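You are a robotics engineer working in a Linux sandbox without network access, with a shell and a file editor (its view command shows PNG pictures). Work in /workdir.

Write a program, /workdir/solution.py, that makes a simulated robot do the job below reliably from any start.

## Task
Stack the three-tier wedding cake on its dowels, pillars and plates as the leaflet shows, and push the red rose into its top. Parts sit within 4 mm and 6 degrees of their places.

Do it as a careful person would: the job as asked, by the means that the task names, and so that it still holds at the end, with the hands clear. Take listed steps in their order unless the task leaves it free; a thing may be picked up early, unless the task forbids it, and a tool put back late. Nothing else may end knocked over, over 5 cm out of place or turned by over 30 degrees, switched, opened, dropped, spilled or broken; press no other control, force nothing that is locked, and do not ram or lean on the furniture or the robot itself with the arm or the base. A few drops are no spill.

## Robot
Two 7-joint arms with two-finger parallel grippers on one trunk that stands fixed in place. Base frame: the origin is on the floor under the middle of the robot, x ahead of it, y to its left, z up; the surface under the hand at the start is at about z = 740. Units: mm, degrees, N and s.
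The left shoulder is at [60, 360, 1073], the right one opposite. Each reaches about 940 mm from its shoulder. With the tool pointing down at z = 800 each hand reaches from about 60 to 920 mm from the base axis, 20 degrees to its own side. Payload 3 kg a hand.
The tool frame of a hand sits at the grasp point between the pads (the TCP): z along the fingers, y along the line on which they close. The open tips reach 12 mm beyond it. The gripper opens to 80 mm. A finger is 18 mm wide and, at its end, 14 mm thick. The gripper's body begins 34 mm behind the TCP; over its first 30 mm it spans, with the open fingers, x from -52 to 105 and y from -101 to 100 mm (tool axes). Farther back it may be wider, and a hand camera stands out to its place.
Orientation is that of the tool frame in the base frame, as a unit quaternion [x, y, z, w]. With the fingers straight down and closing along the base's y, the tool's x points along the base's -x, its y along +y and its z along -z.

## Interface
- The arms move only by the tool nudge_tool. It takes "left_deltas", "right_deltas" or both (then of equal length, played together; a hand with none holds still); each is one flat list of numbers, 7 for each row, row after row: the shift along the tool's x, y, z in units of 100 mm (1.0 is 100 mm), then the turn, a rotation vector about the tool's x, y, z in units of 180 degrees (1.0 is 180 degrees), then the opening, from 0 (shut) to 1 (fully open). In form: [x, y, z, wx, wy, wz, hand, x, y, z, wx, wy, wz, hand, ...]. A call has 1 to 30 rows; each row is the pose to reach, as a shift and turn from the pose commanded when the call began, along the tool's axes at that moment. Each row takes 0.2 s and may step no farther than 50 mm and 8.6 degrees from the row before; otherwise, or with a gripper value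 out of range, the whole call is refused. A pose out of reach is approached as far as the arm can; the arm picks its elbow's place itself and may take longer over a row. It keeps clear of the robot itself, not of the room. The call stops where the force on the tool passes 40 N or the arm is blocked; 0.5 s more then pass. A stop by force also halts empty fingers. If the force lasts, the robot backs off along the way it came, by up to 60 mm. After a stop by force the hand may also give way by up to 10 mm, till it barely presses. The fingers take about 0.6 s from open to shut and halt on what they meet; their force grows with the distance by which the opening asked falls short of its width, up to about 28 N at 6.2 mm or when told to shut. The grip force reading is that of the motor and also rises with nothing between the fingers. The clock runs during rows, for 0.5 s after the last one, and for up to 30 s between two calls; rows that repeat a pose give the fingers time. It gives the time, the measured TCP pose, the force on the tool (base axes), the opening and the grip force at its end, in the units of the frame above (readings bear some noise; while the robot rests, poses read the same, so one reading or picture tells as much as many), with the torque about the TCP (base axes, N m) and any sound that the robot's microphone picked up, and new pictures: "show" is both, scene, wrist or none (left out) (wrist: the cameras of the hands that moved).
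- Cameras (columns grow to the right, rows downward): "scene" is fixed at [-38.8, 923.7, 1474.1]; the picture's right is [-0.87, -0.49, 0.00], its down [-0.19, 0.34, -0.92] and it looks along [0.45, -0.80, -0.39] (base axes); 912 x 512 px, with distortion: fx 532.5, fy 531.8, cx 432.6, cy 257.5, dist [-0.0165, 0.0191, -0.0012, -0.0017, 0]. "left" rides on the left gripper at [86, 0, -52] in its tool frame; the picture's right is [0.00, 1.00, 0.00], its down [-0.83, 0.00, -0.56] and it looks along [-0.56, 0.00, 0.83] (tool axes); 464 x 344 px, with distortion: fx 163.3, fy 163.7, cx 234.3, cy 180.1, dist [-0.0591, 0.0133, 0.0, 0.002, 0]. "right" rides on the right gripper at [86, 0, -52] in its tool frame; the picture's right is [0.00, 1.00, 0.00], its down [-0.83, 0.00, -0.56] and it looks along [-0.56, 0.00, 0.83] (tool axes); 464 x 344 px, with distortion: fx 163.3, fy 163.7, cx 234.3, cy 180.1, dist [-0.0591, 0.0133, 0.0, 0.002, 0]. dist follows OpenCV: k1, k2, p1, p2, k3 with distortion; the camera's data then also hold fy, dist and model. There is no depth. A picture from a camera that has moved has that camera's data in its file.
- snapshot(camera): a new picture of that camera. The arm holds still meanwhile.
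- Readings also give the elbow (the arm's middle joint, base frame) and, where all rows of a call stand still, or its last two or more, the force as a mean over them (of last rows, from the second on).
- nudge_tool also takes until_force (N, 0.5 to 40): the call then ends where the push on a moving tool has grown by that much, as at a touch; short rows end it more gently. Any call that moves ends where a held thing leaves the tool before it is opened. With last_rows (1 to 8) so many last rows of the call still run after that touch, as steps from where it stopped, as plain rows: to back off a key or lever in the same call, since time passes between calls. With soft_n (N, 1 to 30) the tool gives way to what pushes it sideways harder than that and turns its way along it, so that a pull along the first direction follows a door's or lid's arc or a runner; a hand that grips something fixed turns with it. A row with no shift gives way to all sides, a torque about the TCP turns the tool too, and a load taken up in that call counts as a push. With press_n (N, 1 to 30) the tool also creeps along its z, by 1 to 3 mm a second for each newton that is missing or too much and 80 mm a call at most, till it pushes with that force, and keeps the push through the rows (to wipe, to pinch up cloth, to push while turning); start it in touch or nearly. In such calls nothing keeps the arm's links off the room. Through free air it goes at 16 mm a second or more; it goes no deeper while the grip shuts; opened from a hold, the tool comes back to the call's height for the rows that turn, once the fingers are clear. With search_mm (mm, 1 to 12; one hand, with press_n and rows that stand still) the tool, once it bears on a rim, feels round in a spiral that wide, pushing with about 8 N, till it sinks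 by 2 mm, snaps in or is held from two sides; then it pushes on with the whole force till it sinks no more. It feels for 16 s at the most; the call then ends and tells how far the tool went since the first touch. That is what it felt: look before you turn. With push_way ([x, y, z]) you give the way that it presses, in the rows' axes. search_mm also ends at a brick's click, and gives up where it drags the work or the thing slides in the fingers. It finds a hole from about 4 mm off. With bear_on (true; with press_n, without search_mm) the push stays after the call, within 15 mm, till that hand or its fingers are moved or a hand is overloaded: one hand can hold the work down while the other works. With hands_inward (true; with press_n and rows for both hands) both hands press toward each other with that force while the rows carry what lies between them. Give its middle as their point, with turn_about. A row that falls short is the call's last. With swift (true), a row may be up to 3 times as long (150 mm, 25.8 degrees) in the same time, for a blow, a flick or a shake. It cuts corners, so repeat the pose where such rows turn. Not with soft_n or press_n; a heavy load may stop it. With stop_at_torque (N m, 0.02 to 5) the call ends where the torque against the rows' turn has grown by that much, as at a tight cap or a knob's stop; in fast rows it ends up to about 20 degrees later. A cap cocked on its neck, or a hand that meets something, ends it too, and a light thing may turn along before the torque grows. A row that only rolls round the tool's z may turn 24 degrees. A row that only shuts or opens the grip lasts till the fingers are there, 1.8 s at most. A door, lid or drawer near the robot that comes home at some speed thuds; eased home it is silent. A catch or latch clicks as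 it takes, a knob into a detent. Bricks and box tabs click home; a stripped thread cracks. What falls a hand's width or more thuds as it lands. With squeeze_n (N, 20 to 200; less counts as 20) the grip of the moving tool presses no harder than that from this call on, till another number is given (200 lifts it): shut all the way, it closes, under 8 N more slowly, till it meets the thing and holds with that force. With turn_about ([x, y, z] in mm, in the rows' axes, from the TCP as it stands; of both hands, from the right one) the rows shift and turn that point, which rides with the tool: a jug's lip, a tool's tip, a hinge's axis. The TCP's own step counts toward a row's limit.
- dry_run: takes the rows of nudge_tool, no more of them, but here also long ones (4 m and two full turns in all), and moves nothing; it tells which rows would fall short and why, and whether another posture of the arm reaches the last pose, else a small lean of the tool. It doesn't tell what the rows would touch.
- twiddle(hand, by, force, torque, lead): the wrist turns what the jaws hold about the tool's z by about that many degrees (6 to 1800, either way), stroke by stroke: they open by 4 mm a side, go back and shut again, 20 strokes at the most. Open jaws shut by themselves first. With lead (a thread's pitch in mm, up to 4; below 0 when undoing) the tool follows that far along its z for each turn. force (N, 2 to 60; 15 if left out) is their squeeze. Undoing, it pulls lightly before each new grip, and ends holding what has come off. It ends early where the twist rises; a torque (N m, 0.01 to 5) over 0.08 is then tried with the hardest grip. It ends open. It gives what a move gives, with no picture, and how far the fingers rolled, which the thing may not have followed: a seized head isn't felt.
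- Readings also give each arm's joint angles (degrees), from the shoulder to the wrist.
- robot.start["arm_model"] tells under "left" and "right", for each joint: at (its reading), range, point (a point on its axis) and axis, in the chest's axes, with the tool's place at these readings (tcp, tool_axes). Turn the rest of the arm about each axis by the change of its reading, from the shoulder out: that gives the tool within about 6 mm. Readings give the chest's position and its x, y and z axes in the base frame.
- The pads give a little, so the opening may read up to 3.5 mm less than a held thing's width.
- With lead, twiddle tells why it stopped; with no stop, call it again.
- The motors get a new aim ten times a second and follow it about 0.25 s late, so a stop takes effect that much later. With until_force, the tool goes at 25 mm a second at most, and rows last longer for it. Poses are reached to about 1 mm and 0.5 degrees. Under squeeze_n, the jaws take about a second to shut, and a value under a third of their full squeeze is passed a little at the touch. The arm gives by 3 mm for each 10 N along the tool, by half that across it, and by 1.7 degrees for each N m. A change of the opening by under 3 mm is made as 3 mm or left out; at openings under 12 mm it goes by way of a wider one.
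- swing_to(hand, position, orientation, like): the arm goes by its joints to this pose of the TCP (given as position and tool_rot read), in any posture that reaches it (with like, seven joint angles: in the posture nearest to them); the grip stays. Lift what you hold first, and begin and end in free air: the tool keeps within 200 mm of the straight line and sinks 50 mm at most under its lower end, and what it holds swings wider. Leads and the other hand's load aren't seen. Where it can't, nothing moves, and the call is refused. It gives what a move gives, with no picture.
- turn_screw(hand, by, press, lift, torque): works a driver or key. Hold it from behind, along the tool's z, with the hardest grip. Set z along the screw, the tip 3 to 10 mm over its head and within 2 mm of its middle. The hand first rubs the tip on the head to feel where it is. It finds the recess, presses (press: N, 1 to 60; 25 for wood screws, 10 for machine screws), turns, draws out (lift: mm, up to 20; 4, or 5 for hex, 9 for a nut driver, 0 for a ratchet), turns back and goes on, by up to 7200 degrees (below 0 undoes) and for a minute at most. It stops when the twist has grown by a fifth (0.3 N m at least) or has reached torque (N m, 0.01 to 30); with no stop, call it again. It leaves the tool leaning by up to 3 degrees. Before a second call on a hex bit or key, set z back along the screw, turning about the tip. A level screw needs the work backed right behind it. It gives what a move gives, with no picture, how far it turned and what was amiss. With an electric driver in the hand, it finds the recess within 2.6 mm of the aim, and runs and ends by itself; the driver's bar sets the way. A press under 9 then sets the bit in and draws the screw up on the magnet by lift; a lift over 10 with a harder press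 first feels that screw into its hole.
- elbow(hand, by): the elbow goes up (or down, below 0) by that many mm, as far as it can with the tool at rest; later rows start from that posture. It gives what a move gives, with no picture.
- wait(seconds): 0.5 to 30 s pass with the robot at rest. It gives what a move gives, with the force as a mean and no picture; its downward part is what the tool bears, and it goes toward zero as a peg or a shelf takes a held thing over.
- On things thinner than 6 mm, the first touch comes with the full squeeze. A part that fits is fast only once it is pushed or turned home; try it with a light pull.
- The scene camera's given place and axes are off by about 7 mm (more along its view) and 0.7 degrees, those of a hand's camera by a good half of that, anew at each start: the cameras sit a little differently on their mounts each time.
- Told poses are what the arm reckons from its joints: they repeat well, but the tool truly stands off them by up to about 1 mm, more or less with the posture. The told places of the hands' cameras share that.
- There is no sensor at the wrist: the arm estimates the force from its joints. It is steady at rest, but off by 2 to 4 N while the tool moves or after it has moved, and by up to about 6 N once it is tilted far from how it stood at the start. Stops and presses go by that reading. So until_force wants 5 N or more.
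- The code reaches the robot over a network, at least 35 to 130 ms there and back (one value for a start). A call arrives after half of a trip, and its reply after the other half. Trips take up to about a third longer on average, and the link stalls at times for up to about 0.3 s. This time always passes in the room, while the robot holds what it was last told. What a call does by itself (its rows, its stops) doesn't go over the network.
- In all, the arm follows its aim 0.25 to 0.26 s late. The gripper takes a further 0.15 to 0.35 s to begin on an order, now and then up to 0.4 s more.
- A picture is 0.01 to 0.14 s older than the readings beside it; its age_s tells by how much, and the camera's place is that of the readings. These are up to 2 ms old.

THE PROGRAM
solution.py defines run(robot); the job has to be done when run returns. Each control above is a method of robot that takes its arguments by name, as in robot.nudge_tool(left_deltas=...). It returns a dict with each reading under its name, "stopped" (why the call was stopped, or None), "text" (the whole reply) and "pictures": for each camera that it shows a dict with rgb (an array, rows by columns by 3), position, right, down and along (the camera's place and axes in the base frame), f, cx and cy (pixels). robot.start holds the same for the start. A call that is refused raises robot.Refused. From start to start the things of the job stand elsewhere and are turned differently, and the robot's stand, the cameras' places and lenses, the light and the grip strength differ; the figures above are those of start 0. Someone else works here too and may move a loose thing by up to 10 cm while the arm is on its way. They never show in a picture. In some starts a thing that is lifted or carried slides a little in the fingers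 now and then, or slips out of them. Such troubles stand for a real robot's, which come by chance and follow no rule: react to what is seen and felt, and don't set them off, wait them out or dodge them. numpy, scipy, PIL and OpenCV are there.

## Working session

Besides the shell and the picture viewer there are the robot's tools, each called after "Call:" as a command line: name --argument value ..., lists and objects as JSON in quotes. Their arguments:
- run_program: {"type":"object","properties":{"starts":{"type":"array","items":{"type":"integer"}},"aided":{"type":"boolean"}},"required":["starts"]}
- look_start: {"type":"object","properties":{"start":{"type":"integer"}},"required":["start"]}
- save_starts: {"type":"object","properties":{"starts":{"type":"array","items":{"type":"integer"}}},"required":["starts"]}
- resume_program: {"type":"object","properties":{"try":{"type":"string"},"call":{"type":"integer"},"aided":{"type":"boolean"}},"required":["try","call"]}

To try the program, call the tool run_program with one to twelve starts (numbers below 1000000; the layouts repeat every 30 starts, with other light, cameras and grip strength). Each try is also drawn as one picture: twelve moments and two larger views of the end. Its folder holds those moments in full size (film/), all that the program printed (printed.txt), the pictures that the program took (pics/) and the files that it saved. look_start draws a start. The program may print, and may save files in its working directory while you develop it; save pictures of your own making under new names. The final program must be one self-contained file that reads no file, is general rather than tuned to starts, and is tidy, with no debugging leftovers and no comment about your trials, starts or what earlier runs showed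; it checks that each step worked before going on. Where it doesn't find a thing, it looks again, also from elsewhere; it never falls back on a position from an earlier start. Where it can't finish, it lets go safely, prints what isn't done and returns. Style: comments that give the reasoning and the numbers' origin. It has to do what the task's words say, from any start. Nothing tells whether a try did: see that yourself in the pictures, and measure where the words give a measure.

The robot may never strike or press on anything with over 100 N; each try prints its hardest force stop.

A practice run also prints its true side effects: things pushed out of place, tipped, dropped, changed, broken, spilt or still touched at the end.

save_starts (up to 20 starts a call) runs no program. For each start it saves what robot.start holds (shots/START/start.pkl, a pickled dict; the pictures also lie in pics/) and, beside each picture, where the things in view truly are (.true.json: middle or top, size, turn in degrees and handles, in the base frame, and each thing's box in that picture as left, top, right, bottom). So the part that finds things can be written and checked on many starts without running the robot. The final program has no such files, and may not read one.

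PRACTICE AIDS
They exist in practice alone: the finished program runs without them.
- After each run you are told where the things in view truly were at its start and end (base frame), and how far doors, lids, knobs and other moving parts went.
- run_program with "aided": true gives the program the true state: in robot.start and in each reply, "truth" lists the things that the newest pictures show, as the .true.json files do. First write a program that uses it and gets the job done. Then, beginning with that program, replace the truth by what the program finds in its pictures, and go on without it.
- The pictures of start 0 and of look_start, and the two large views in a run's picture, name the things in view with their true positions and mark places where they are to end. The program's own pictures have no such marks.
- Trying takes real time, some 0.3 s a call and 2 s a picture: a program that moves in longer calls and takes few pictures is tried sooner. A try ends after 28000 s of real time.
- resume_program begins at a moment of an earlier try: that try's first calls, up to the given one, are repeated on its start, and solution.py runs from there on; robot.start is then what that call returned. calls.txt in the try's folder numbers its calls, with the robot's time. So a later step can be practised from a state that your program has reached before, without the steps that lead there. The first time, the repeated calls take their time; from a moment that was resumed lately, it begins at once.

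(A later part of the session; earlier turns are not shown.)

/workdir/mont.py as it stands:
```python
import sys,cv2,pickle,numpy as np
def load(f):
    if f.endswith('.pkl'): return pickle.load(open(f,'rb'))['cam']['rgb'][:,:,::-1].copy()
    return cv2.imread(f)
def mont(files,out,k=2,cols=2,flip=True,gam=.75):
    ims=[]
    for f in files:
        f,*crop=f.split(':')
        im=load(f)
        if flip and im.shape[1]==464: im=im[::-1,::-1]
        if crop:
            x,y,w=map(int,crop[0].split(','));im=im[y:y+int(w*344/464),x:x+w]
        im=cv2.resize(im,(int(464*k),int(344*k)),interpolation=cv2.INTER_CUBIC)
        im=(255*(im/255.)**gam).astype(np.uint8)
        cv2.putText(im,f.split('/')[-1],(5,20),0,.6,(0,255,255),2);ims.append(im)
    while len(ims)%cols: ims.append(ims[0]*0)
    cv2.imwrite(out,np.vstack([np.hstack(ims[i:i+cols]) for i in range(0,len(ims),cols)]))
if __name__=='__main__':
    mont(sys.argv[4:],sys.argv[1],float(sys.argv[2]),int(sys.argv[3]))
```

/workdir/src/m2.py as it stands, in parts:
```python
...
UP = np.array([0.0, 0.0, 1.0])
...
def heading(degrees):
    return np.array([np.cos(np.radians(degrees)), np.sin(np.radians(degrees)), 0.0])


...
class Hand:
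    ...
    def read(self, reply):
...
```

Call:
run_program --starts '[1,2,4,5]' --aided true

```text
start 1: the program ran to its end; ended at 176 s after 124 calls; force stops 0; side effects: none; picture: runs/023_start1/film.png
truly, at the start (base frame, mm): bottom cake tier middle [795.0, 50.0, 796.0], turned -90.0 degrees; long cake dowel middle [630.0, -115.0, 814.0], turned -90.0 degrees; long cake pillar middle [697.0, -115.0, 780.0], turned -90.0 degrees; long cake dowel middle [630.0, -163.0, 814.0], turned -90.0 degrees; long cake pillar middle [697.0, -177.0, 780.0], turned -90.0 degrees; long cake dowel middle [630.0, -211.0, 814.0], turned -90.0 degrees; long cake pillar middle [697.0, -239.0, 780.0], turned -90.0 degrees; long cake dowel middle [630.0, -259.0, 814.0], turned -90.0 degrees; long cake pillar middle [697.0, -301.0, 780.0], turned -90.0 degrees; large separator plate middle [830.0, -255.0, 765.0], turned -90.0 degrees; middle cake tier middle [700.0, 320.0, 808.0], turned -90.0 degrees; short cake dowel middle [780.0, -115.0, 797.0], turned -90.0 degrees; short cake pillar middle [630.0, 110.0, 772.0], turned -90.0 degrees; short cake dowel middle [830.0, -115.0, 797.0], turned -90.0 degrees; short cake pillar middle [630.0, 50.0, 772.0], turned -90.0 degrees; short cake dowel middle [880.0, -115.0, 797.0], turned -90.0 degrees
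truly, at the end (base frame, mm): bottom cake tier middle [795.0, 50.0, 796.0], turned -90.0 degrees; long cake dowel middle [832.0, 86.0, 827.0], turned -21.0 degrees; long cake pillar middle [832.0, 87.0, 872.0], turned -58.0 degrees; long cake dowel middle [832.0, 13.0, 827.0], turned -19.0 degrees; long cake pillar middle [695.0, -175.0, 780.0], turned -92.0 degrees; long cake dowel middle [758.0, 86.0, 827.0], turned -133.0 degrees; long cake pillar middle [697.0, -239.0, 780.0], turned -90.0 degrees; long cake dowel middle [758.0, 13.0, 827.0], turned -72.0 degrees; long cake pillar middle [697.0, -301.0, 780.0], turned -90.0 degrees; large separator plate middle [830.0, -255.0, 765.0], turned -90.0 degrees; middle cake tier middle [700.0, 320.0, 808.0], turned -90.0 degrees; short cake dowel middle [780.0, -115.0, 797.0], turned -90.0 degrees; short cake pillar middle [630.0, 110.0, 772.0], turned -90.0 degrees; short cake dowel middle [830.0, -115.0, 797.0], turned -90.0 degrees; short cake pillar middle [630.0, 50.0, 772.0], turned -90.0 degrees; short cake dowel middle [880.0, -115.0, 797.0], turned -90.0 degrees
y None 26.9 p [ 777.4 -198.4  953.9] F [ 0.9 -0.3 -0.7] gap 80.2 0.1 q [ 16  30  -4 102  17  24  64]
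r survey fell short 30.6 p [ 775.5 -189.7  949.9] F [ 0.6  1.5 -0.9] gap 80.2 0.1 q [ 69  68 -78  96  91  60 119]
r survey fell short 32.2 p [ 775.2 -189.8  950.4] F [ 1.1  1.2 -0.8] gap 80.2 0.0 q [ 69  67 -77  97  90  59 119]
D0 t 34.5 [ 35.  -36.7  30.1  10.1  11.4]
r gripped p [ 629.6 -115.9  866.9] F [ 1.7  2.  -0.7] gap 10.6 37.6 q [ 86  48 -58 122  16  20  65]
  held ([832.0, 87.0, 911.0], -23.0, 0) err [-0.4  0.1 -0.3] gap 10.6
  placed ([832.0, 86.0, 827.0], -21.0, 0) [831.8  86.8 842. ]
D1 t 61.8 [ 30.  -40.9  25.8  11.5  14. ]
r gripped p [ 630.1 -162.8  867. ] F [ 2.   0.8 -0.4] gap 11.0 37.0 q [ 75  38 -52 125   1  20  72]
  held ([833.0, 13.0, 910.0], -20.0, 1) err [ 0.8  0.5 -2.9] gap 11.0
TROUBLE
[('long cake dowel', ([832.0, 86.0, 827.0], -21.0, 0)), ('long cake dowel', ([833.0, 13.0, 910.0], -20.0, 1)), ('long cake dowel', ([630.0, -211.0, 814.0], -90.0, 0)), ('long cake dowel', ([630.0, -259.0, 814.0], -90.0, 0))]
  placed ([832.0, 13.0, 827.0], -19.0, 0) [831.8  13.2 842. ]
D2 t 92.1 [30.  74.6 32.6 11.6 14. ]
r gripped p [ 630.3 -210.6  867.3] F [-0.6  1.2  0. ] gap 11.0 37.6 q [   1   23   11  124   50   30 -108]
  held ([758.0, 86.0, 913.0], -133.0, 0) err [-0.9  0.3 -0.1] gap 11.0
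  placed ([758.0, 86.0, 827.0], -133.0, 0) [758.2  86.8 842. ]
D3 t 115.2 [30.  10.  28.1 14.  14. ]
r gripped p [ 629.8 -258.6  867.4] F [ 1.6  2.2 -1.2] gap 11.0 36.7 q [  7  22   7 138  22 -11 -20]
  held ([758.0, 13.0, 911.0], -72.0, 1) err [-0.3 -0.5 -0.4] gap 11.0
  placed ([758.0, 13.0, 827.0], -72.0, 0) [758.2  13.2 842. ]
L0 t 140.4 [ 35.  -16.5  15.1   5.2   8.5]
r gripped p [ 697.3 -114.4  797.8] F [1.  0.9 0.1] gap 25.1 37.0 q [ 62  53 -39 112  16   2  43]
  held ([833.0, 85.0, 928.0], -59.0, 0) err [ 0.3 -0.1  0.1] gap 25.1
  placed ([832.0, 87.0, 872.0], -58.0, 0) [831.8  86.8 842. ]
L1 t 164.9 [ 30.  -36.5  25.8  11.3  12.1]
r gripped p [ 696.9 -177.   798.3] F [ 1.5  1.  -0.9] gap 24.7 37.2 q [ 63  53 -44 111  20  15  53]
STOP stopped in row 4 (right hand): the held thing left the tool; the commanded pose is now the measured one
  held ([695.0, -175.0, 780.0], -92.0, 0) err [ -1.8   2.4 -88. ] gap 0.0
TROUBLE
[('long cake pillar', ([832.0, 87.0, 872.0], -58.0, 0)), ('long cake pillar', ([695.0, -175.0, 780.0], -92.0, 0)), ('long cake pillar', ([697.0, -239.0, 780.0], -90.0, 0)), ('long cake pillar', ([697.0, -301.0, 780.0], -90.0, 0))]
LOST

start 2: the program ran to its end; ended at 257 s after 179 calls; force stops 0; side effects: none; picture: runs/023_start2/film.png
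truly, at the start (base frame, mm): bottom cake tier middle [795.0, 50.0, 796.0], turned -90.0 degrees; long cake dowel middle [630.0, -115.0, 814.0], turned -90.0 degrees; long cake pillar middle [697.0, -115.0, 780.0], turned -90.0 degrees; long cake dowel middle [630.0, -163.0, 814.0], turned -90.0 degrees; long cake pillar middle [697.0, -177.0, 780.0], turned -90.0 degrees; long cake dowel middle [630.0, -211.0, 814.0], turned -90.0 degrees; long cake pillar middle [697.0, -239.0, 780.0], turned -90.0 degrees; long cake dowel middle [630.0, -259.0, 814.0], turned -90.0 degrees; long cake pillar middle [697.0, -301.0, 780.0], turned -90.0 degrees; large separator plate middle [830.0, -255.0, 765.0], turned -90.0 degrees; middle cake tier middle [700.0, 320.0, 808.0], turned -90.0 degrees; short cake dowel middle [780.0, -115.0, 797.0], turned -90.0 degrees; short cake pillar middle [630.0, 110.0, 772.0], turned -90.0 degrees; short cake dowel middle [830.0, -115.0, 797.0], turned -90.0 degrees; short cake pillar middle [630.0, 50.0, 772.0], turned -90.0 degrees; short cake dowel middle [880.0, -115.0, 797.0], turned -90.0 degrees
truly, at the end (base frame, mm): bottom cake tier middle [795.0, 50.0, 796.0], turned -90.0 degrees; long cake dowel middle [832.0, 87.0, 827.0], turned -21.0 degrees; long cake pillar middle [832.0, 87.0, 872.0], turned -59.0 degrees; long cake pillar middle [832.0, 14.0, 872.0], turned -28.0 degrees; long cake pillar middle [759.0, 87.0, 872.0], turned -8.0 degrees; long cake pillar middle [757.0, 14.0, 872.0], turned -52.0 degrees; large separator plate middle [830.0, -255.0, 765.0], turned -90.0 degrees; middle cake tier middle [700.0, 320.0, 808.0], turned -90.0 degrees; short cake dowel middle [780.0, -115.0, 797.0], turned -90.0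 degrees; short cake pillar middle [630.0, 110.0, 772.0], turned -90.0 degrees; short cake dowel middle [830.0, -115.0, 797.0], turned -90.0 degrees; short cake pillar middle [630.0, 50.0, 772.0], turned -90.0 degrees; short cake dowel middle [880.0, -115.0, 797.0], turned -90.0 degrees; short cake pillar middle [630.0, -10.0, 772.0], turned -90.0 degrees; small separator plate middle [860.0, 375.0, 765.0], turned -90.0 degrees; top cake tier middle [865.0, 240.0, 777.0], turned -90.0 degrees
hort 30.1 p [ 775.5 -193.4  953.8] F [-0.2  2.5  1.7] gap 80.0 0.0 q [ 69  66 -77  96  88  59 119]
r survey fell short 30.9 p [ 775.  -193.7  953.6] F [-0.4  2.6  1.3] gap 80.0 0.0 q [ 69  66 -77  96  88  59 119]
D0 t 33.2 [ 35.  -36.7  30.1  10.1  11.4]
r gripped p [ 630.1 -114.6  866.8] F [1.3 2.1 1.3] gap 11.0 25.0 q [ 88  51 -59 121  22  21  61]
  held ([832.0, 86.0, 913.0], -23.0, 0) err [0.6 0.1 0.3] gap 11.0
  placed ([831.0, 86.0, 827.0], -22.0, 0) [831.8  86.8 842. ]
D1 t 60.8 [ 30.  -40.9  25.8  11.5  14. ]
r gripped p [ 629.6 -162.8  866.4] F [0.8 0.3 0.1] gap 11.0 24.9 q [ 78  41 -54 125  10  20  66]
  held ([832.0, 14.0, 909.0], -19.0, 0) err [ 0.4  0.6 -3.7] gap 11.0
TROUBLE
[('long cake dowel', ([831.0, 86.0, 827.0], -22.0, 0)), ('long cake dowel', ([832.0, 14.0, 909.0], -19.0, 0))]
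  placed ([832.0, 13.0, 827.0], -19.0, 0) [831.8  13.2 842. ]
D2 t 90.8 [30.  74.6 32.6 11.6 14. ]
r gripped p [ 630.  -211.5  866.9] F [-0.1  0.2  0.5] gap 11.0 24.8 q [   5   22    7  124   53   31 -110]
  held ([758.0, 86.0, 912.0], -132.0, 1) err [-0.9 -0.1  0.4] gap 11.0
  placed ([758.0, 86.0, 827.0], -134.0, 0) [758.2  86.8 842. ]
D3 t 117.4 [30.  10.  28.1 14.  14. ]
r gripped p [ 630.1 -259.3  866.9] F [0.7 0.4 0.8] gap 11.0 25.4 q [  7  22   9 137  31 -10 -28]
  held ([757.0, 14.0, 909.0], -75.0, 0) err [-0.3  0.  -1. ] gap 11.0
  placed ([758.0, 13.0, 827.0], -75.0, 0) [758.2  13.2 842. ]
L0 t 143.6 [ 35.  -16.5  15.1   5.2   8.5]
r gripped p [ 697.  -115.3  798. ] F [0.5 0.3 1.2] gap 25.3 24.8 q [ 64  54 -39 111  24   3  36]
  held ([832.0, 87.0, 928.0], -59.0, 0) err [-0.5 -0.4  0.3] gap 25.3
  placed ([832.0, 87.0, 872.0], -59.0, 0) [831.8  86.8 842. ]
L1 t 171.5 [ 30.  -36.5  25.8  11.3  12.1]
r gripped p [ 696.1 -176.9  797.9] F [-0.1  0.2  1.4] gap 25.0 25.2 q [ 65  56 -46 111  27  17  49]
  held ([833.0, 14.0, 928.0], -28.0, 0) err [1.1 0.9 0.6] gap 25.0
  placed ([832.0, 14.0, 872.0], -28.0, 0) [831.8  13.2 842. ]
L2 t 200.9 [ 30.  -49.2  32.6  11.6  12.1]
r gripped p [ 696.8 -238.6  798.9] F [0.4 1.7 1. ] gap 25.1 24.9 q [ 64  57 -50 111  29  22  56]
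  held ([758.0, 88.0, 925.0], -8.0, 1) err [ 0.8  0.6 -0.7] gap 25.1
  placed ([759.0, 87.0, 872.0], -8.0, 0) [758.2  86.8 842. ]
L3 t 231.0 [30.  -9.7 28.1  8.3 12.1]
r gripped p [ 697.1 -301.1  797.6] F [ 0.9  1.1 -0.2] gap 25.0 25.0 q [ 24  40 -11 119  43  -9 -17]
  held ([757.0, 13.0, 928.0], -52.0, 0) err [-0.1  0.   0.9] gap 25.0
  placed ([757.0, 14.0, 872.0], -52.0, 0) [758.2  13.2 842. ]

start 4: the program ran to its end; ended at 258 s after 172 calls; force stops 0; side effects: none; picture: runs/023_start4/film.png
truly, at the start (base frame, mm): bottom cake tier middle [795.0, 50.0, 796.0], turned -90.0 degrees; long cake dowel middle [630.0, -115.0, 814.0], turned -90.0 degrees; long cake pillar middle [697.0, -115.0, 780.0], turned -90.0 degrees; long cake dowel middle [630.0, -163.0, 814.0], turned -90.0 degrees; long cake pillar middle [697.0, -177.0, 780.0], turned -90.0 degrees; long cake dowel middle [630.0, -211.0, 814.0], turned -90.0 degrees; long cake pillar middle [697.0, -239.0, 780.0], turned -90.0 degrees; long cake dowel middle [630.0, -259.0, 814.0], turned -90.0 degrees; long cake pillar middle [697.0, -301.0, 780.0], turned -90.0 degrees; large separator plate middle [830.0, -255.0, 765.0], turned -90.0 degrees; middle cake tier middle [700.0, 320.0, 808.0], turned -90.0 degrees; short cake dowel middle [780.0, -115.0, 797.0], turned -90.0 degrees; short cake pillar middle [630.0, 110.0, 772.0], turned -90.0 degrees; short cake dowel middle [830.0, -115.0, 797.0], turned -90.0 degrees; short cake pillar middle [630.0, 50.0, 772.0], turned -90.0 degrees; short cake dowel middle [880.0, -115.0, 797.0], turned -90.0 degrees
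truly, at the end (base frame, mm): bottom cake tier middle [795.0, 50.0, 796.0], turned -90.0 degrees; long cake dowel middle [832.0, 86.0, 827.0], turned -23.0 degrees; long cake pillar middle [831.0, 86.0, 872.0], turned -59.0 degrees; long cake dowel middle [831.0, 13.0, 827.0], turned -23.0 degrees; long cake pillar middle [831.0, 13.0, 872.0], turned -28.0 degrees; long cake pillar middle [758.0, 86.0, 872.0], turned -8.0 degrees; long cake pillar middle [758.0, 13.0, 872.0], turned -52.0 degrees; large separator plate middle [830.0, -255.0, 765.0], turned -90.0 degrees; middle cake tier middle [700.0, 320.0, 808.0], turned -90.0 degrees; short cake dowel middle [780.0, -115.0, 797.0], turned -90.0 degrees; short cake pillar middle [630.0, 110.0, 772.0], turned -90.0 degrees; short cake dowel middle [830.0, -115.0, 797.0], turned -90.0 degrees; short cake pillar middle [630.0, 50.0, 772.0], turned -90.0 degrees; short cake dowel middle [880.0, -115.0, 797.0], turned -90.0 degrees; short cake pillar middle [630.0, -10.0, 772.0], turned -90.0 degrees; small separator plate middle [860.0, 375.0, 765.0], turned -90.0 degrees
p [ 777.9 -198.4  951.9] F [-0.1  1.  -0.8] gap 80.0 0.1 q [ 15  31  -3 101  16  24  64]
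r survey fell short 30.7 p [ 777.2 -193.5  951.5] F [ 0.3  0.2 -1.1] gap 80.0 0.2 q [ 69  68 -78  96  90  62 119]
r survey fell short 31.6 p [ 776.  -194.6  949.9] F [ 0.2  1.4 -1.3] gap 80.0 0.1 q [ 68  67 -77  96  89  60 119]
D0 t 33.9 [ 35.  -36.7  30.1  10.1  11.4]
r gripped p [ 629.8 -114.8  866.6] F [-0.7  2.1  0.5] gap 11.0 22.8 q [ 87  50 -58 122  18  20  63]
  held ([833.0, 86.0, 911.0], -24.0, 0) err [ 0.2 -0.2 -0.2] gap 11.0
  placed ([832.0, 86.0, 827.0], -23.0, 0) [831.8  86.8 842. ]
D1 t 65.4 [ 30.  -40.9  25.8  11.5  14. ]
r gripped p [ 629.8 -163.   867.3] F [-0.5  1.8  0.5] gap 11.0 22.6 q [ 77  39 -53 125   5  20  70]
  held ([833.0, 13.0, 911.0], -23.0, 0) err [ 0.4  0.1 -0.3] gap 11.0
  placed ([831.0, 13.0, 827.0], -23.0, 0) [831.8  13.2 842. ]
D2 t 90.6 [30.  74.6 32.6 11.6 14. ]
r gripped p [ 631.  -210.9  866.1] F [-1.  -0.3 -0.2] gap 11.2 22.9 q [   4   23    8  124   52   30 -109]
  held ([759.0, 86.0, 914.0], -132.0, 0) err [-0.5 -0.4  1.4] gap 11.2
  placed ([758.0, 86.0, 827.0], -133.0, 0) [758.2  86.8 842. ]
D3 t 122.0 [30.  10.  28.1 14.  14. ]
r gripped p [ 630.4 -259.1  866.5] F [-0.7  0.7  0.2] gap 11.0 23.1 q [  7  22   8 137  26 -10 -24]
  held ([756.0, 14.0, 912.0], -72.0, 0) err [-0.8 -0.4  0.9] gap 11.0
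  placed ([759.0, 13.0, 827.0], -74.0, 0) [758.2  13.2 842. ]
L0 t 152.9 [ 35.  -16.5  15.1   5.2   8.5]
r gripped p [ 697.5 -115.6  797.7] F [0.1 2.2 0.5] gap 25.2 23.0 q [ 63  54 -39 111  21   2  39]
  held ([831.0, 87.0, 927.0], -58.0, 0) err [-0.4 -0.1  0.4] gap 25.2
  placed ([831.0, 86.0, 872.0], -59.0, 0) [831.8  86.8 842. ]
L1 t 178.2 [ 30.  -36.5  25.8  11.3  12.1]
r gripped p [ 698.  -176.8  798.4] F [0.7 1.2 1.1] gap 25.0 22.7 q [ 64  55 -45 111  24  16  52]
  held ([831.0, 13.0, 925.0], -28.0, 1) err [-0.1 -0.9 -1. ] gap 25.0
  placed ([831.0, 13.0, 872.0], -28.0, 0) [831.8  13.2 842. ]
L2 t 202.6 [ 30.  -49.2  32.6  11.6  12.1]
r gripped p [ 697.5 -238.8  798. ] F [-0.6  2.3  0.7] gap 25.2 23.0 q [ 62  56 -48 112  24  20  59]
  held ([758.0, 87.0, 927.0], -8.0, 1) err [ 0.3 -0.7 -0.1] gap 25.2
  placed ([758.0, 86.0, 872.0], -8.0, 0) [758.2  86.8 842. ]
L3 t 230.8 [30.  -9.7 28.1  8.3 12.1]
r gripped p [ 697.2 -301.7  797.7] F [-1.4  0.9  0.4] gap 25.0 23.0 q [ 25  40 -13 120  39  -8 -13]
  held ([757.0, 12.0, 928.0], -52.0, 0) err [-0.7 -0.6  0. ] gap 25.0
  placed ([758.0, 13.0, 872.0], -52.0, 0) [758.2  13.2 842. ]

start 5: the program ran to its end; ended at 251 s after 168 calls; force stops 0; side effects: none; picture: runs/023_start5/film.png
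truly, at the start (base frame, mm): bottom cake tier middle [795.0, 50.0, 796.0], turned -90.0 degrees; long cake dowel middle [630.0, -115.0, 814.0], turned -90.0 degrees; long cake pillar middle [697.0, -115.0, 780.0], turned -90.0 degrees; long cake dowel middle [630.0, -163.0, 814.0], turned -90.0 degrees; long cake pillar middle [697.0, -177.0, 780.0], turned -90.0 degrees; long cake dowel middle [630.0, -211.0, 814.0], turned -90.0 degrees; long cake pillar middle [697.0, -239.0, 780.0], turned -90.0 degrees; long cake dowel middle [630.0, -259.0, 814.0], turned -90.0 degrees; long cake pillar middle [697.0, -301.0, 780.0], turned -90.0 degrees; large separator plate middle [830.0, -255.0, 765.0], turned -90.0 degrees; middle cake tier middle [700.0, 320.0, 808.0], turned -90.0 degrees; short cake dowel middle [780.0, -115.0, 797.0], turned -90.0 degrees; short cake pillar middle [630.0, 110.0, 772.0], turned -90.0 degrees; short cake dowel middle [830.0, -115.0, 797.0], turned -90.0 degrees; short cake pillar middle [630.0, 50.0, 772.0], turned -90.0 degrees; short cake dowel middle [880.0, -115.0, 797.0], turned -90.0 degrees
truly, at the end (base frame, mm): bottom cake tier middle [795.0, 50.0, 796.0], turned -90.0 degrees; long cake dowel middle [832.0, 87.0, 827.0], turned -21.0 degrees; long cake pillar middle [832.0, 87.0, 872.0], turned -59.0 degrees; long cake dowel middle [831.0, 13.0, 827.0], turned -21.0 degrees; long cake pillar middle [831.0, 12.0, 872.0], turned -28.0 degrees; long cake pillar middle [759.0, 87.0, 872.0], turned -8.0 degrees; long cake pillar middle [758.0, 13.0, 872.0], turned -52.0 degrees; large separator plate middle [830.0, -255.0, 765.0], turned -90.0 degrees; middle cake tier middle [700.0, 320.0, 808.0], turned -90.0 degrees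; short cake dowel middle [780.0, -115.0, 797.0], turned -90.0 degrees; short cake pillar middle [630.0, 110.0, 772.0], turned -90.0 degrees; short cake dowel middle [830.0, -115.0, 797.0], turned -90.0 degrees; short cake pillar middle [630.0, 50.0, 772.0], turned -90.0 degrees; short cake dowel middle [880.0, -115.0, 797.0], turned -90.0 degrees; short cake pillar middle [630.0, -10.0, 772.0], turned -90.0 degrees; small separator plate middle [860.0, 375.0, 765.0], turned -90.0 degrees
p [ 778.4 -198.3  953.8] F [ 0.5 -0.1 -0.9] gap 79.9 0.1 q [ 16  31  -4 102  17  24  64]
r survey fell short 32.6 p [ 776.8 -191.7  951.4] F [-0.2 -1.9 -1.2] gap 79.9 0.1 q [ 69  68 -78  96  90  60 119]
r survey fell short 33.5 p [ 776.2 -194.   950.4] F [ 1.6 -1.7 -0.2] gap 79.9 0.1 q [ 69  68 -78  96  90  60 119]
D0 t 35.8 [ 35.  -36.7  30.1  10.1  11.4]
r gripped p [ 630.4 -114.9  866.7] F [ 0.1 -0.5 -1.1] gap 11.1 24.6 q [ 88  51 -60 121  22  21  60]
  held ([831.0, 87.0, 913.0], -23.0, 1) err [ 0.3 -0.5  0.7] gap 11.1
  placed ([832.0, 87.0, 827.0], -22.0, 0) [831.8  86.8 842. ]
D1 t 66.0 [ 30.  -40.9  25.8  11.5  14. ]
r gripped p [ 629.9 -163.4  866.2] F [ 1.2 -0.8  0.7] gap 11.1 24.6 q [ 79  41 -55 125  10  20  66]
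  held ([831.0, 13.0, 915.0], -23.0, 0) err [-0.4  0.   0.7] gap 11.1
  placed ([832.0, 13.0, 827.0], -23.0, 0) [831.8  13.2 842. ]
D2 t 93.1 [30.  74.6 32.6 11.6 14. ]
r gripped p [ 629.7 -210.5  867.2] F [0.3 0.6 2.5] gap 11.1 24.7 q [   7   22    5  124   54   31 -110]
  held ([758.0, 85.0, 911.0], -132.0, 1) err [-0.3 -1.5 -0.5] gap 11.1
  placed ([759.0, 87.0, 827.0], -133.0, 0) [758.2  86.8 842. ]
D3 t 120.2 [30.  10.  28.1 14.  14. ]
r gripped p [ 629.5 -258.7  867. ] F [-0.2  1.7  0.3] gap 11.1 24.8 q [  7  22   9 137  32 -10 -28]
  held ([759.0, 13.0, 912.0], -72.0, 0) err [0.5 0.1 0.4] gap 11.1
  placed ([758.0, 13.0, 827.0], -73.0, 0) [758.2  13.2 842. ]
L0 t 144.2 [ 35.  -16.5  15.1   5.2   8.5]
r gripped p [ 696.7 -114.9  798.2] F [ 2.3 -0.9 -0.1] gap 25.1 25.2 q [ 64  54 -39 111  26   3  35]
  held ([832.0, 87.0, 926.0], -59.0, 0) err [ 0.2 -0.3 -0.3] gap 25.1
  placed ([832.0, 87.0, 872.0], -59.0, 0) [831.8  86.8 842. ]
L1 t 168.9 [ 30.  -36.5  25.8  11.3  12.1]
r gripped p [ 697.6 -177.   798. ] F [ 0.2 -0.3 -1.9] gap 24.8 25.0 q [ 66  56 -47 110  29  17  48]
  held ([830.0, 13.0, 927.0], -28.0, 0) err [-0.7 -1.   0.3] gap 24.8
  placed ([831.0, 12.0, 872.0], -28.0, 0) [831.8  13.2 842. ]
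L2 t 195.5 [ 30.  -49.2  32.6  11.6  12.1]
r gripped p [ 696.9 -239.1  798.1] F [ 1.7 -0.3 -1.7] gap 25.1 25.0 q [ 65  58 -50 111  31  22  54]
  held ([758.0, 87.0, 926.0], -9.0, 1) err [-0.1  0.1 -0.5] gap 25.1
  placed ([759.0, 87.0, 872.0], -8.0, 0) [758.2  86.8 842. ]
L3 t 222.3 [30.  -9.7 28.1  8.3 12.1]
r gripped p [ 696.9 -300.7  798.1] F [ 1.1  1.1 -0.7] gap 25.1 25.1 q [ 25  41 -12 119  45  -8 -18]
  held ([758.0, 13.0, 928.0], -52.0, 0) err [-0.2 -0.1  0.4] gap 25.1
  placed ([758.0, 13.0, 872.0], -52.0, 0) [758.2  13.2 842. ]
```

```bash
cd /workdir; ls runs | tail -5; grep -c . runs/02[3-6]*/printed.txt; grep -H "TROUBLE\|MOVED\|STOP\|LOST\|MISS\|probe\|down" runs/02[3-6]*/printed.txt | cut -c1-200
```

```text
022_start3
023_start1
023_start2
023_start4
023_start5
runs/023_start1/printed.txt:39
runs/023_start2/printed.txt:44
runs/023_start4/printed.txt:42
runs/023_start5/printed.txt:42
runs/023_start1/printed.txt:TROUBLE
runs/023_start1/printed.txt:STOP stopped in row 4 (right hand): the held thing left the tool; the commanded pose is now the measured one
runs/023_start1/printed.txt:TROUBLE
runs/023_start1/printed.txt:LOST
runs/023_start2/printed.txt:TROUBLE
```

```bash
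cd /workdir; D=runs/023_start; python3 mont.py v/a.png .8 4 ${D}1/Sl0.pkl ${D}1/Sl1.pkl ${D}1/Sr0.pkl ${D}1/Sr1.pkl ${D}2/D1a.pkl ${D}2/D1b.pkl ${D}2/D1c.pkl ${D}2/D1e.pkl ${D}4/L1a.pkl ${D}4/L1b.pkl ${D}4/L1c.pkl ${D}4/L1e.pkl ${D}5/D3a.pkl ${D}5/D3b.pkl ${D}5/D3c.pkl ${D}5/L3e.pkl
```

```text
(no output)
```

View /workdir/v/a.png

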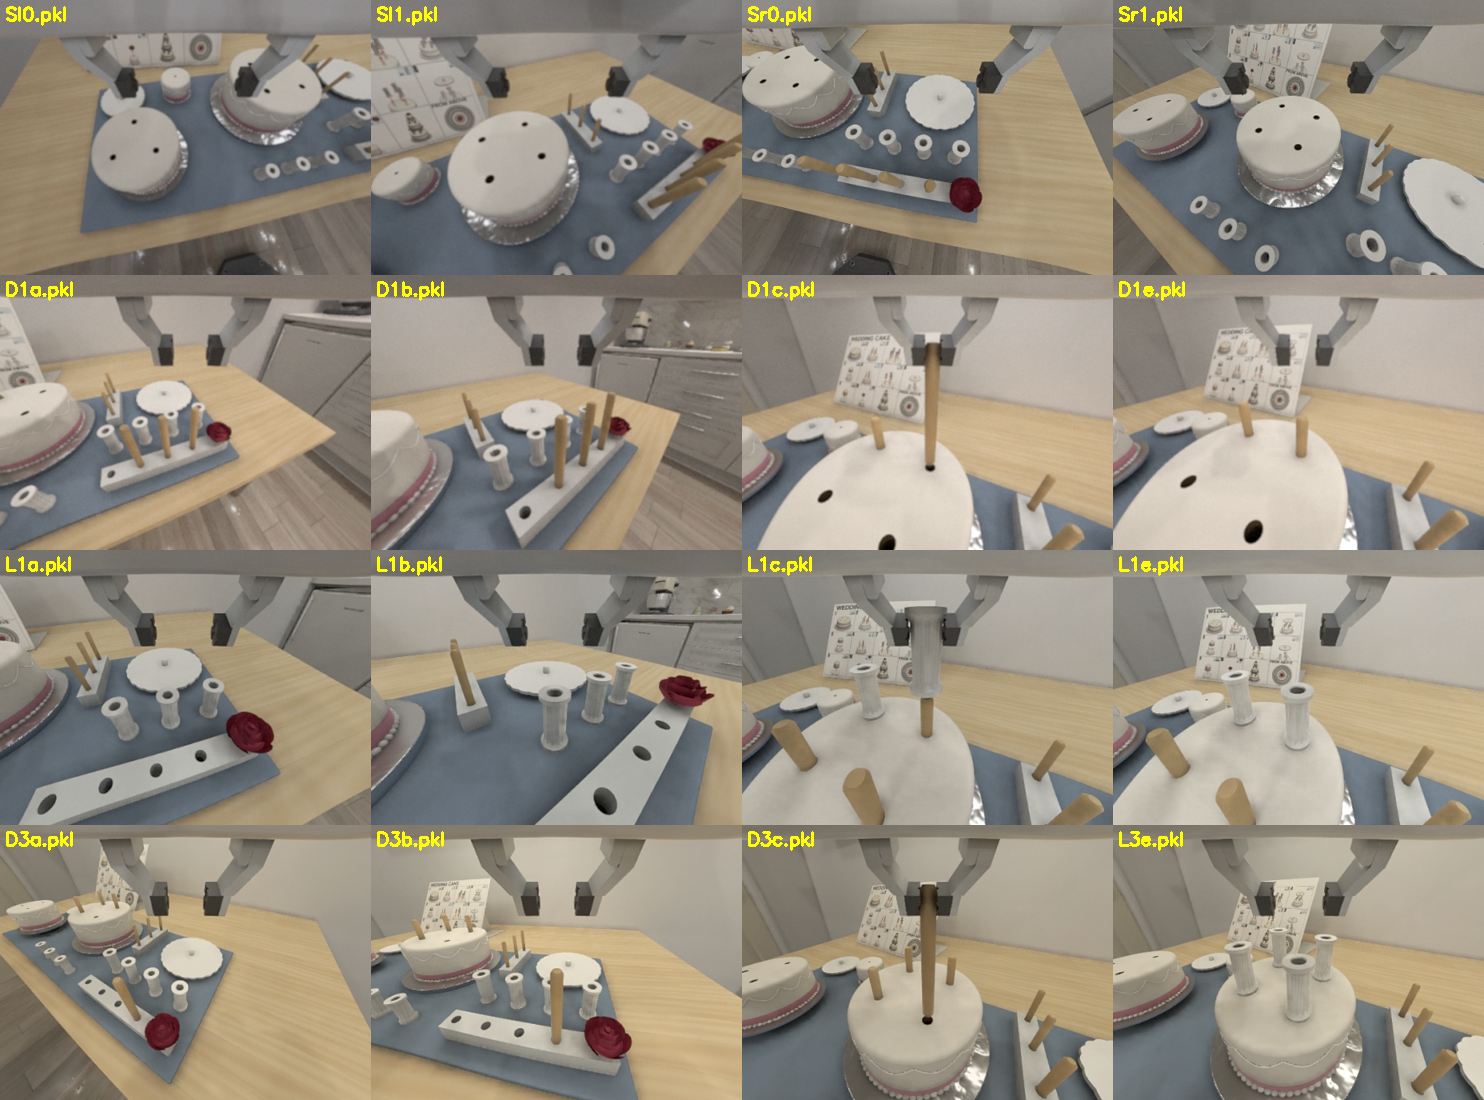

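```bash
cd /workdir; grep survey runs/023_start4/printed.txt | cut -c1-150; cat > src/v2.py <<'E'
class View:
    FOCAL, SIZE = 230.0, (720, 560)

    def __init__(self, hand, shot):
        self.hand = hand
        self.place = np.array(shot["position"], float)
        self.axes = np.array([shot["right"], shot["down"], shot["along"]], float).T
        self.middle = np.array(self.SIZE) / 2
        lens = np.array([[shot["f"], 0, shot["cx"]], [0, shot["fy"], shot["cy"]], [0, 0, 1]])
        ideal = np.array([[self.FOCAL, 0, self.middle[0]], [0, self.FOCAL, self.middle[1]], [0, 0, 1]])
        maps = cv2.initUndistortRectifyMap(lens, np.array(shot["dist"], float), None, ideal, self.SIZE, cv2.CV_32FC1)
        rgb = cv2.remap(shot["rgb"].astype(np.float32), *maps, cv2.INTER_CUBIC, borderValue=[np.nan] * 3)
        self.rgb = cv2.GaussianBlur(np.maximum(rgb, 0), (0, 0), 0.8)
        r, g, b = np.moveaxis(np.log(self.rgb + 15), 2, 0).copy()
        self.layers = {"white": (r + g + 2 * b) / 4, "wood": r - b - 0.5 * g, "warm": r - b, "red": r - g}

    def pose(self, mount=None):
        mount = self.hand.mount if mount is None else mount
        return self.place + self.axes @ mount[:3], self.axes @ Rotation.from_rotvec(mount[3:], degrees=True).as_matrix()

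    def project(self, points, mount=None):
        place, axes = self.pose(mount)
        local = (points - place) @ axes
        return local[..., :2] * (self.FOCAL / np.maximum(local[..., 2:], 1)) + self.middle

    def at_height(self, pixels, z):
        place, axes = self.pose()
        rays = np.c_[(pixels - self.middle) / self.FOCAL, np.ones(len(pixels))] @ axes.T
        return place + rays * np.abs((z - place[2]) / rays[:, 2:])

    def sample(self, layer, points):
        pixels = self.project(points).astype(np.float32)
        return np.vstack([cv2.remap(self.layers[layer], pixels[i:i + 30000], None, cv2.INTER_LINEAR, borderValue=np.nan)
                          for i in range(0, len(pixels), 30000)])

    def dots(self):
        grey = np.nan_to_num(self.rgb.mean(2))
        around = cv2.morphologyEx(grey, cv2.MORPH_CLOSE, cv2.getStructuringElement(cv2.MORPH_ELLIPSE, (41, 41)))
        count, labels, boxes, _ = cv2.connectedComponentsWithStats((grey < 0.55 * around).astype(np.uint8))
        found = []
        for label, (x, y, w, h, area) in enumerate(boxes):
            if not (8 < area < 1200 and 6 <= x < self.SIZE[0] - w - 6 and 6 <= y < self.SIZE[1] - h - 6):
                continue
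            box = np.s_[y - 6:y + h + 6, x - 6:x + w + 6]
            away = cv2.distanceTransform((labels[box] != label).astype(np.uint8), cv2.DIST_L2, 3)
            ring = grey[box][(away > 3) & (away < 6)]
            if ring.std() < 0.08 * ring.mean() and grey[box].min() < 0.4 * ring.mean():
                weight = np.clip(0.9 - grey[box] / np.median(ring), 0, 0.55) * (away <= 3)
                found.append([np.average(axis, weights=weight) for axis in np.mgrid[box][::-1]])
        return np.array(found).reshape(-1, 2)


def rim(layer, sign, radius, drop=0.0, at=(0, 0), weight=1.0):
    return ("rim", layer, sign, radius, np.array([drop]), np.array([*at, 0.0]), weight)


def sides(layer, sign, radius, drops, at=(0, 0), weight=1.0):
    return ("sides", layer, sign, radius, np.linspace(*drops, 12), np.array([*at, 0.0]), weight)


def support(view, model, places, blur, strong=0.25):
    total = 0.0
    for form, layer, sign, radius, drops, at, weight in model:
        axis = places[:, None] + at - drops[:, None] * UP
        sight = axis - view.pose()[0]
        distance = np.linalg.norm(sight, axis=2, keepdims=True)
        span = np.minimum(np.maximum(blur, 1.2 * distance / 163), 0.9 * radius)
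        if form == "rim":
            out = np.array([heading(a) for a in np.linspace(0, 180, 8 if radius < 20 else 20, endpoint=False)])
            edge = radius
        else:
            out = np.cross(sight, UP)
            flat = np.linalg.norm(out, axis=2, keepdims=True)
            out = out / flat
            edge = radius / np.sqrt(np.maximum(1 - (radius / flat) ** 2, 0.3))
        steps = [np.nan_to_num(sign * (view.sample(layer, axis + way * (edge - span) * out) - view.sample(layer, axis + way * (edge + span) * out)))
                 for way in (-1, 1)]
        a, b = np.tanh(np.array(steps) / strong)
        total = total + weight * ((a + b) / 2 - abs(a - b) / 4).mean(1)
    return total / sum(part[-1] for part in model)


def grid(middle, half, step):
    x, y = (np.arange(-h, h + step / 2, step) for h in np.broadcast_to(half, 2))
    return np.stack(np.meshgrid(x, y, [0.0], indexing="ij"), -1)[:, :, 0] + middle


def refine(views, model, near, within=6.0):
    best = np.array(near, float)
    for half, step, blur, strong in ((within, max(1.0, within / 40), 2.0, 0.25), (2.0, 0.4, 0.0, 0.6), (0.4, 0.1, 0.0, 0.6)):
        places = grid(best, half, step).reshape(-1, 3)
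        best = places[np.argmax(sum(support(view, model, places, blur, strong) for view in views))]
    return best, np.mean([support(view, model, best[None], 2.0) for view in views])
E
cat > pe.py <<'E'
exec(open('src/m2.py').read());exec(open('src/v2.py').read())
import pickle,glob,time
np.set_printoptions(suppress=True,precision=2,linewidth=200)
A=np.array
class H:
    def __init__(s):s.mount=np.zeros(6)
def load(f,h):
    d=pickle.load(open(f,'rb'));v=View(h,d['cam']);v.o=d['o'];v.name=f.split('/')[-1][:-4];return v
def holes(c,yaw,n,ring): return A([c+ring*heading(yaw+360/n*i) for i in range(n)])
def calib(h,vs,show=True):
    x0=A([795,50,842,45,700,320,844,0.]);P=lambda x:np.vstack([holes(x[:3],x[3],4,52),holes(x[4:7],x[7],3,34)])
    obs=[]
    for v in vs:
        D=v.dots()
        for j,u in enumerate(v.project(P(x0))):
            if len(D):
                e=np.linalg.norm(D-u,axis=1)
                if e.min()<14:obs.append((v,j,D[e.argmin()]))
    f=lambda x:np.r_[np.concatenate([v.project(P(x[6:])[j],x[:6])-u for v,j,u in obs])/.3,x[:3]/2.5,x[3:6]/.4,(x[6:]-x0)/30]
    r=least_squares(f,np.r_[np.zeros(6),x0],loss='soft_l1');h.mount=r.x[:6]
    if show:print('n',len(obs),'rms',(r.fun[:2*len(obs)].std()*.3).round(2),'mount',r.x[:6],'sd',np.sqrt(np.diag(np.linalg.inv(r.jac.T@r.jac)))[:9],'\n   ',r.x[6:]-x0)
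    return r.x[6:]
if __name__=='__main__':
  for s in(1,2,4,5):
    D=f'runs/023_start{s}/';r,l=H(),H()
    for h,n in((l,'l'),(r,'r')):
        vs=[load(D+f'S{n}{i}.pkl',h) for i in range(5)];calib(h,vs[:3]);calib(h,vs[:3]+[load(D+'D0c.pkl',h)]*(n=='r')+vs[3:]*(n=='l'))
    v=load(D+'D1b.pkl',r)
    for nm,p in(('dowel',[627,-160,850]),('table',[750,-480,740]),('mat',[660,-70,750]),('plate',[800,-255,766]),('rack',[630,-140,778]),('ring',[686,-115,810]),('rose',[631,-314,800])):
        u=v.project(A(p,float)).round().astype(int);print(nm,v.rgb[u[1],u[0]].round(),end=' ')
    print()
E
python3 pe.py
```

```text
l survey None 3.4 p [696.4 246.9 946.4] F [0.5 0.6 0. ] gap 80.0 0.1 q [ 5 29  6 95 -3 64  2]
l survey None 5.8 p [742.3  -3.5 961.1] F [ 1.4 -0.8 -0.4] gap 80.0 0.0 q [20 44 11 73 -9 56  4]
l survey None 9.4 p [777.7 198.  954. ] F [1. 0. 0.] gap 80.0 0.1 q [ 14  30  -1 102  14  24  65]
l survey fell short 12.8 p [776.1 197.2 952.9] F [3.2 0.8 2.3] gap 80.0 0.1 q [ 68  67 -78  96  90  60 119]
l survey fell short 13.8 p [775.1 198.6 951.7] F [3.  1.  1.3] gap 80.0 0.1 q [ 69  67 -77  97  90  60 119]
r survey None 21.5 p [ 697.3 -247.4  946. ] F [ 0.5  1.9 -0.8] gap 80.0 0.1 q [ 8 29  3 95 -2 64  2]
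r survey None 24.0 p [741.5   3.7 960.5] F [-0.6  1.3  0.3] gap 80.0 0.1 q [22 43  9 73 -7 56  3]
r survey None 27.6 p [ 777.9 -198.4  951.9] F [-0.1  1.  -0.8] gap 80.0 0.1 q [ 15  31  -3 101  16  24  64]
r survey fell short 30.7 p [ 777.2 -193.5  951.5] F [ 0.3  0.2 -1.1] gap 80.0 0.2 q [ 69  68 -78  96  90  62 119]
r survey fell short 31.6 p [ 776.  -194.6  949.9] F [ 0.2  1.4 -1.3] gap 80.0 0.1 q [ 68  67 -77  96  89  60 119]
n 11 rms 0.07 mount [ 2.81  2.84 -1.04 -0.21  0.5   0.3 ] sd [0.73 1.3  1.96 0.2  0.11 0.12 0.87 0.22 2.19] 
    [ 0.08 -0.52 -3.86 -0.   -0.53  0.25 -3.6   0.04]
n 25 rms 0.09 mount [ 2.29  3.98 -2.47 -0.07  0.5   0.4 ] sd [0.21 0.47 0.4  0.1  0.05 0.04 0.16 0.1  0.45] 
    [-0.46 -0.71 -2.3  -0.06 -0.52 -0.23 -2.12  0.  ]
n 10 rms 0.05 mount [ 0.46  0.52 -0.14  0.05  0.15  0.7 ] sd [2.38 2.18 2.02 0.17 0.19 0.18 1.54 2.83 2.57] 
    [-0.33 -2.49 -2.3  -0.32  0.99 -2.55 -2.1  -0.41]
n 11 rms 0.06 mount [ 1.82  3.61 -0.64  0.07  0.37  0.48] sd [2.48 0.91 0.73 0.17 0.12 0.12 1.69 1.96 1.18] 
    [ 0.31  0.46 -0.08 -0.01  0.09 -0.26  0.35 -0.11]
dowel [83. 65. 40.] table [153. 132.  96.] mat [74. 84. 95.] plate [181. 179. 170.] rack [139. 138. 130.] ring [164. 161. 153.] rose [33.  4.  8.] 
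n 14 rms 0.07 mount [-1.05 -0.41 -1.94 -0.22  0.12  0.42] sd [0.5  0.82 1.39 0.14 0.1  0.09 0.71 0.15 1.59] 
    [ 0.06  0.89 -2.55 -0.03 -0.23  1.07 -2.15  0.03]
n 26 rms 0.12 mount [-1.27  0.44 -2.82 -0.13  0.11  0.44] sd [0.21 0.45 0.39 0.1  0.05 0.04 0.16 0.1  0.43] 
    [-0.13  0.78 -1.52  0.01 -0.23  0.76 -0.82 -0.01]
n 8 rms 0.11 mount [ 1.76 -0.6  -2.81 -0.25 -0.19  0.16] sd [3.03 2.24 2.73 0.19 0.19 0.19 1.6  3.51 3.16] 
    [ 1.5  -4.83 -0.24 -0.4   0.    0.    0.    0.  ]
n 9 rms 0.12 mount [ 5.6   0.75 -1.02 -0.21 -0.   -0.04] sd [3.2  0.96 0.74 0.19 0.13 0.14 1.99 2.54 1.17] 
    [ 1.26  0.35 -0.97 -0.14  0.    0.    0.    0.  ]
dowel [94. 71. 41.] table [183. 153. 111.] mat [ 84.  93. 104.] plate [205. 197. 186.] rack [165. 158. 151.] ring [180. 172. 163.] rose [42.  6. 11.] 
n 14 rms 0.1 mount [ 2.1   0.96 -1.3  -0.29 -0.12 -0.  ] sd [0.49 0.78 1.33 0.15 0.1  0.09 0.69 0.14 1.52] 
    [-0.95 -1.95 -0.99 -0.14 -0.57 -1.98 -1.04 -0.11]
n 28 rms 0.23 mount [ 2.61 -0.41  1.81 -0.47 -0.04 -0.15] sd [0.26 0.48 0.43 0.1  0.06 0.05 0.18 0.12 0.48] 
    [ 1.22 -1.69 -4.63  0.19 -0.01 -1.4  -4.29  0.2 ]
n 10 rms 0.07 mount [ 0.11  3.85  1.69 -0.02 -0.33  0.28] sd [2.33 3.65 2.64 0.17 0.25 0.23 1.73 3.09 3.95] 
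    [-1.07 -2.24 -1.01 -0.24  0.08 -1.41 -1.67 -0.33]
n 11 rms 0.06 mount [ 1.67  5.78  2.89  0.04 -0.11  0.14] sd [2.36 0.87 0.72 0.16 0.12 0.12 1.64 1.86 1.15] 
    [-0.38  0.93 -0.89 -0.02 -0.49  1.03 -0.99 -0.09]
dowel [93. 73. 46.] table [159. 136.  98.] mat [ 83.  94. 105.] plate [190. 188. 177.] rack [155. 155. 148.] ring [182. 179. 171.] rose [39.  8. 11.] 
n 14 rms 0.08 mount [-0.93 -2.06 -1.95 -0.29  0.75 -0.06] sd [0.5  0.84 1.41 0.15 0.1  0.08 0.72 0.15 1.62] 
    [-0.37 -1.01 -0.81 -0.12  0.   -0.79 -0.48 -0.1 ]
n 26 rms 0.25 mount [-0.83 -2.08 -1.73 -0.35  0.7  -0.11] sd [0.27 0.56 0.47 0.12 0.07 0.04 0.18 0.12 0.52] 
    [ 0.07 -1.14 -0.95 -0.01  0.19 -0.91 -0.56 -0.03]
n 10 rms 0.09 mount [-0.68  0.96  1.71 -0.19  0.09 -0.02] sd [2.4  2.26 2.38 0.18 0.19 0.17 1.61 2.84 2.86] 
    [-1.03 -4.83  0.52 -0.28  0.25 -5.27  0.35 -0.4 ]
n 10 rms 0.09 mount [-0.68  0.96  1.71 -0.19  0.09 -0.02] sd [2.4  2.26 2.38 0.18 0.19 0.17 1.61 2.84 2.86] 
    [-1.03 -4.83  0.52 -0.28  0.25 -5.27  0.35 -0.4 ]
dowel [104.  80.  49.] table [201. 169. 116.] mat [ 99. 109. 112.] plate [226. 216. 193.] rack [179. 173. 155.] ring [102.  97.  83.] rose [64. 12. 17.] 
```

```bash
cd /workdir; cat > tmp.py <<'E'
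exec(open('pe.py').read().split("if __name__")[0])
ims=[]
for s in (0,1,2,3,4,5,6,7):
    st=pickle.load(open(f'shots/{s}/start.pkl','rb'))
    for sd in('left','right'):
        c=st['pictures'][sd];R=Rotation.from_quat(st[sd+'_tool_rot']).as_matrix();p=A(st[sd+'_position'])
        if s<4:print(s,sd,R.T@(A(c['position'])-p),R.T@A(c['along'])*100,c['f'],c['cx'],c['cy'])
for f in['023_start1/Sl0','023_start2/Sr1','023_start4/Sl2','023_start5/Sr0']:
    rgb=pickle.load(open(f'runs/{f}.pkl','rb'))['cam']['rgb'][::-1,::-1,::-1]
    im=np.hstack([rgb[55:135,120:190],rgb[55:135,270:340]]);ims.append(cv2.resize((255*(im/255.)**.7).astype(np.uint8),None,fx=5,fy=5,interpolation=cv2.INTER_CUBIC))
cv2.imwrite('v/a.png',np.vstack([np.hstack(ims[:2]),np.hstack(ims[2:])]))
E
python3 tmp.py
```

```text
0 left [ 86.3   -0.47 -51.4 ] [-56.25   0.12  82.68] 163.3 234.3 180.1
0 right [ 86.8  -0.1 -51.7] [-56.18   0.01  82.72] 163.3 234.3 180.1
1 left [ 86.9  -0.2 -51.3] [-56.24   0.01  82.68] 163.3 234.3 180.1
1 right [ 87.    0.2 -51.1] [-56.33   0.07  82.63] 163.3 234.3 180.1
2 left [ 86.5    0.73 -51.6 ] [-56.12   0.21  82.76] 163.3 234.3 180.1
2 right [ 86.1   0.5 -51.5] [-56.15   0.11  82.75] 163.3 234.3 180.1
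3 left [ 86.    -0.77 -51.  ] [-56.2    0.15  82.72] 163.3 234.3 180.1
3 right [ 86.7   -0.36 -51.1 ] [-56.22   0.01  82.71] 163.3 234.3 180.1
```

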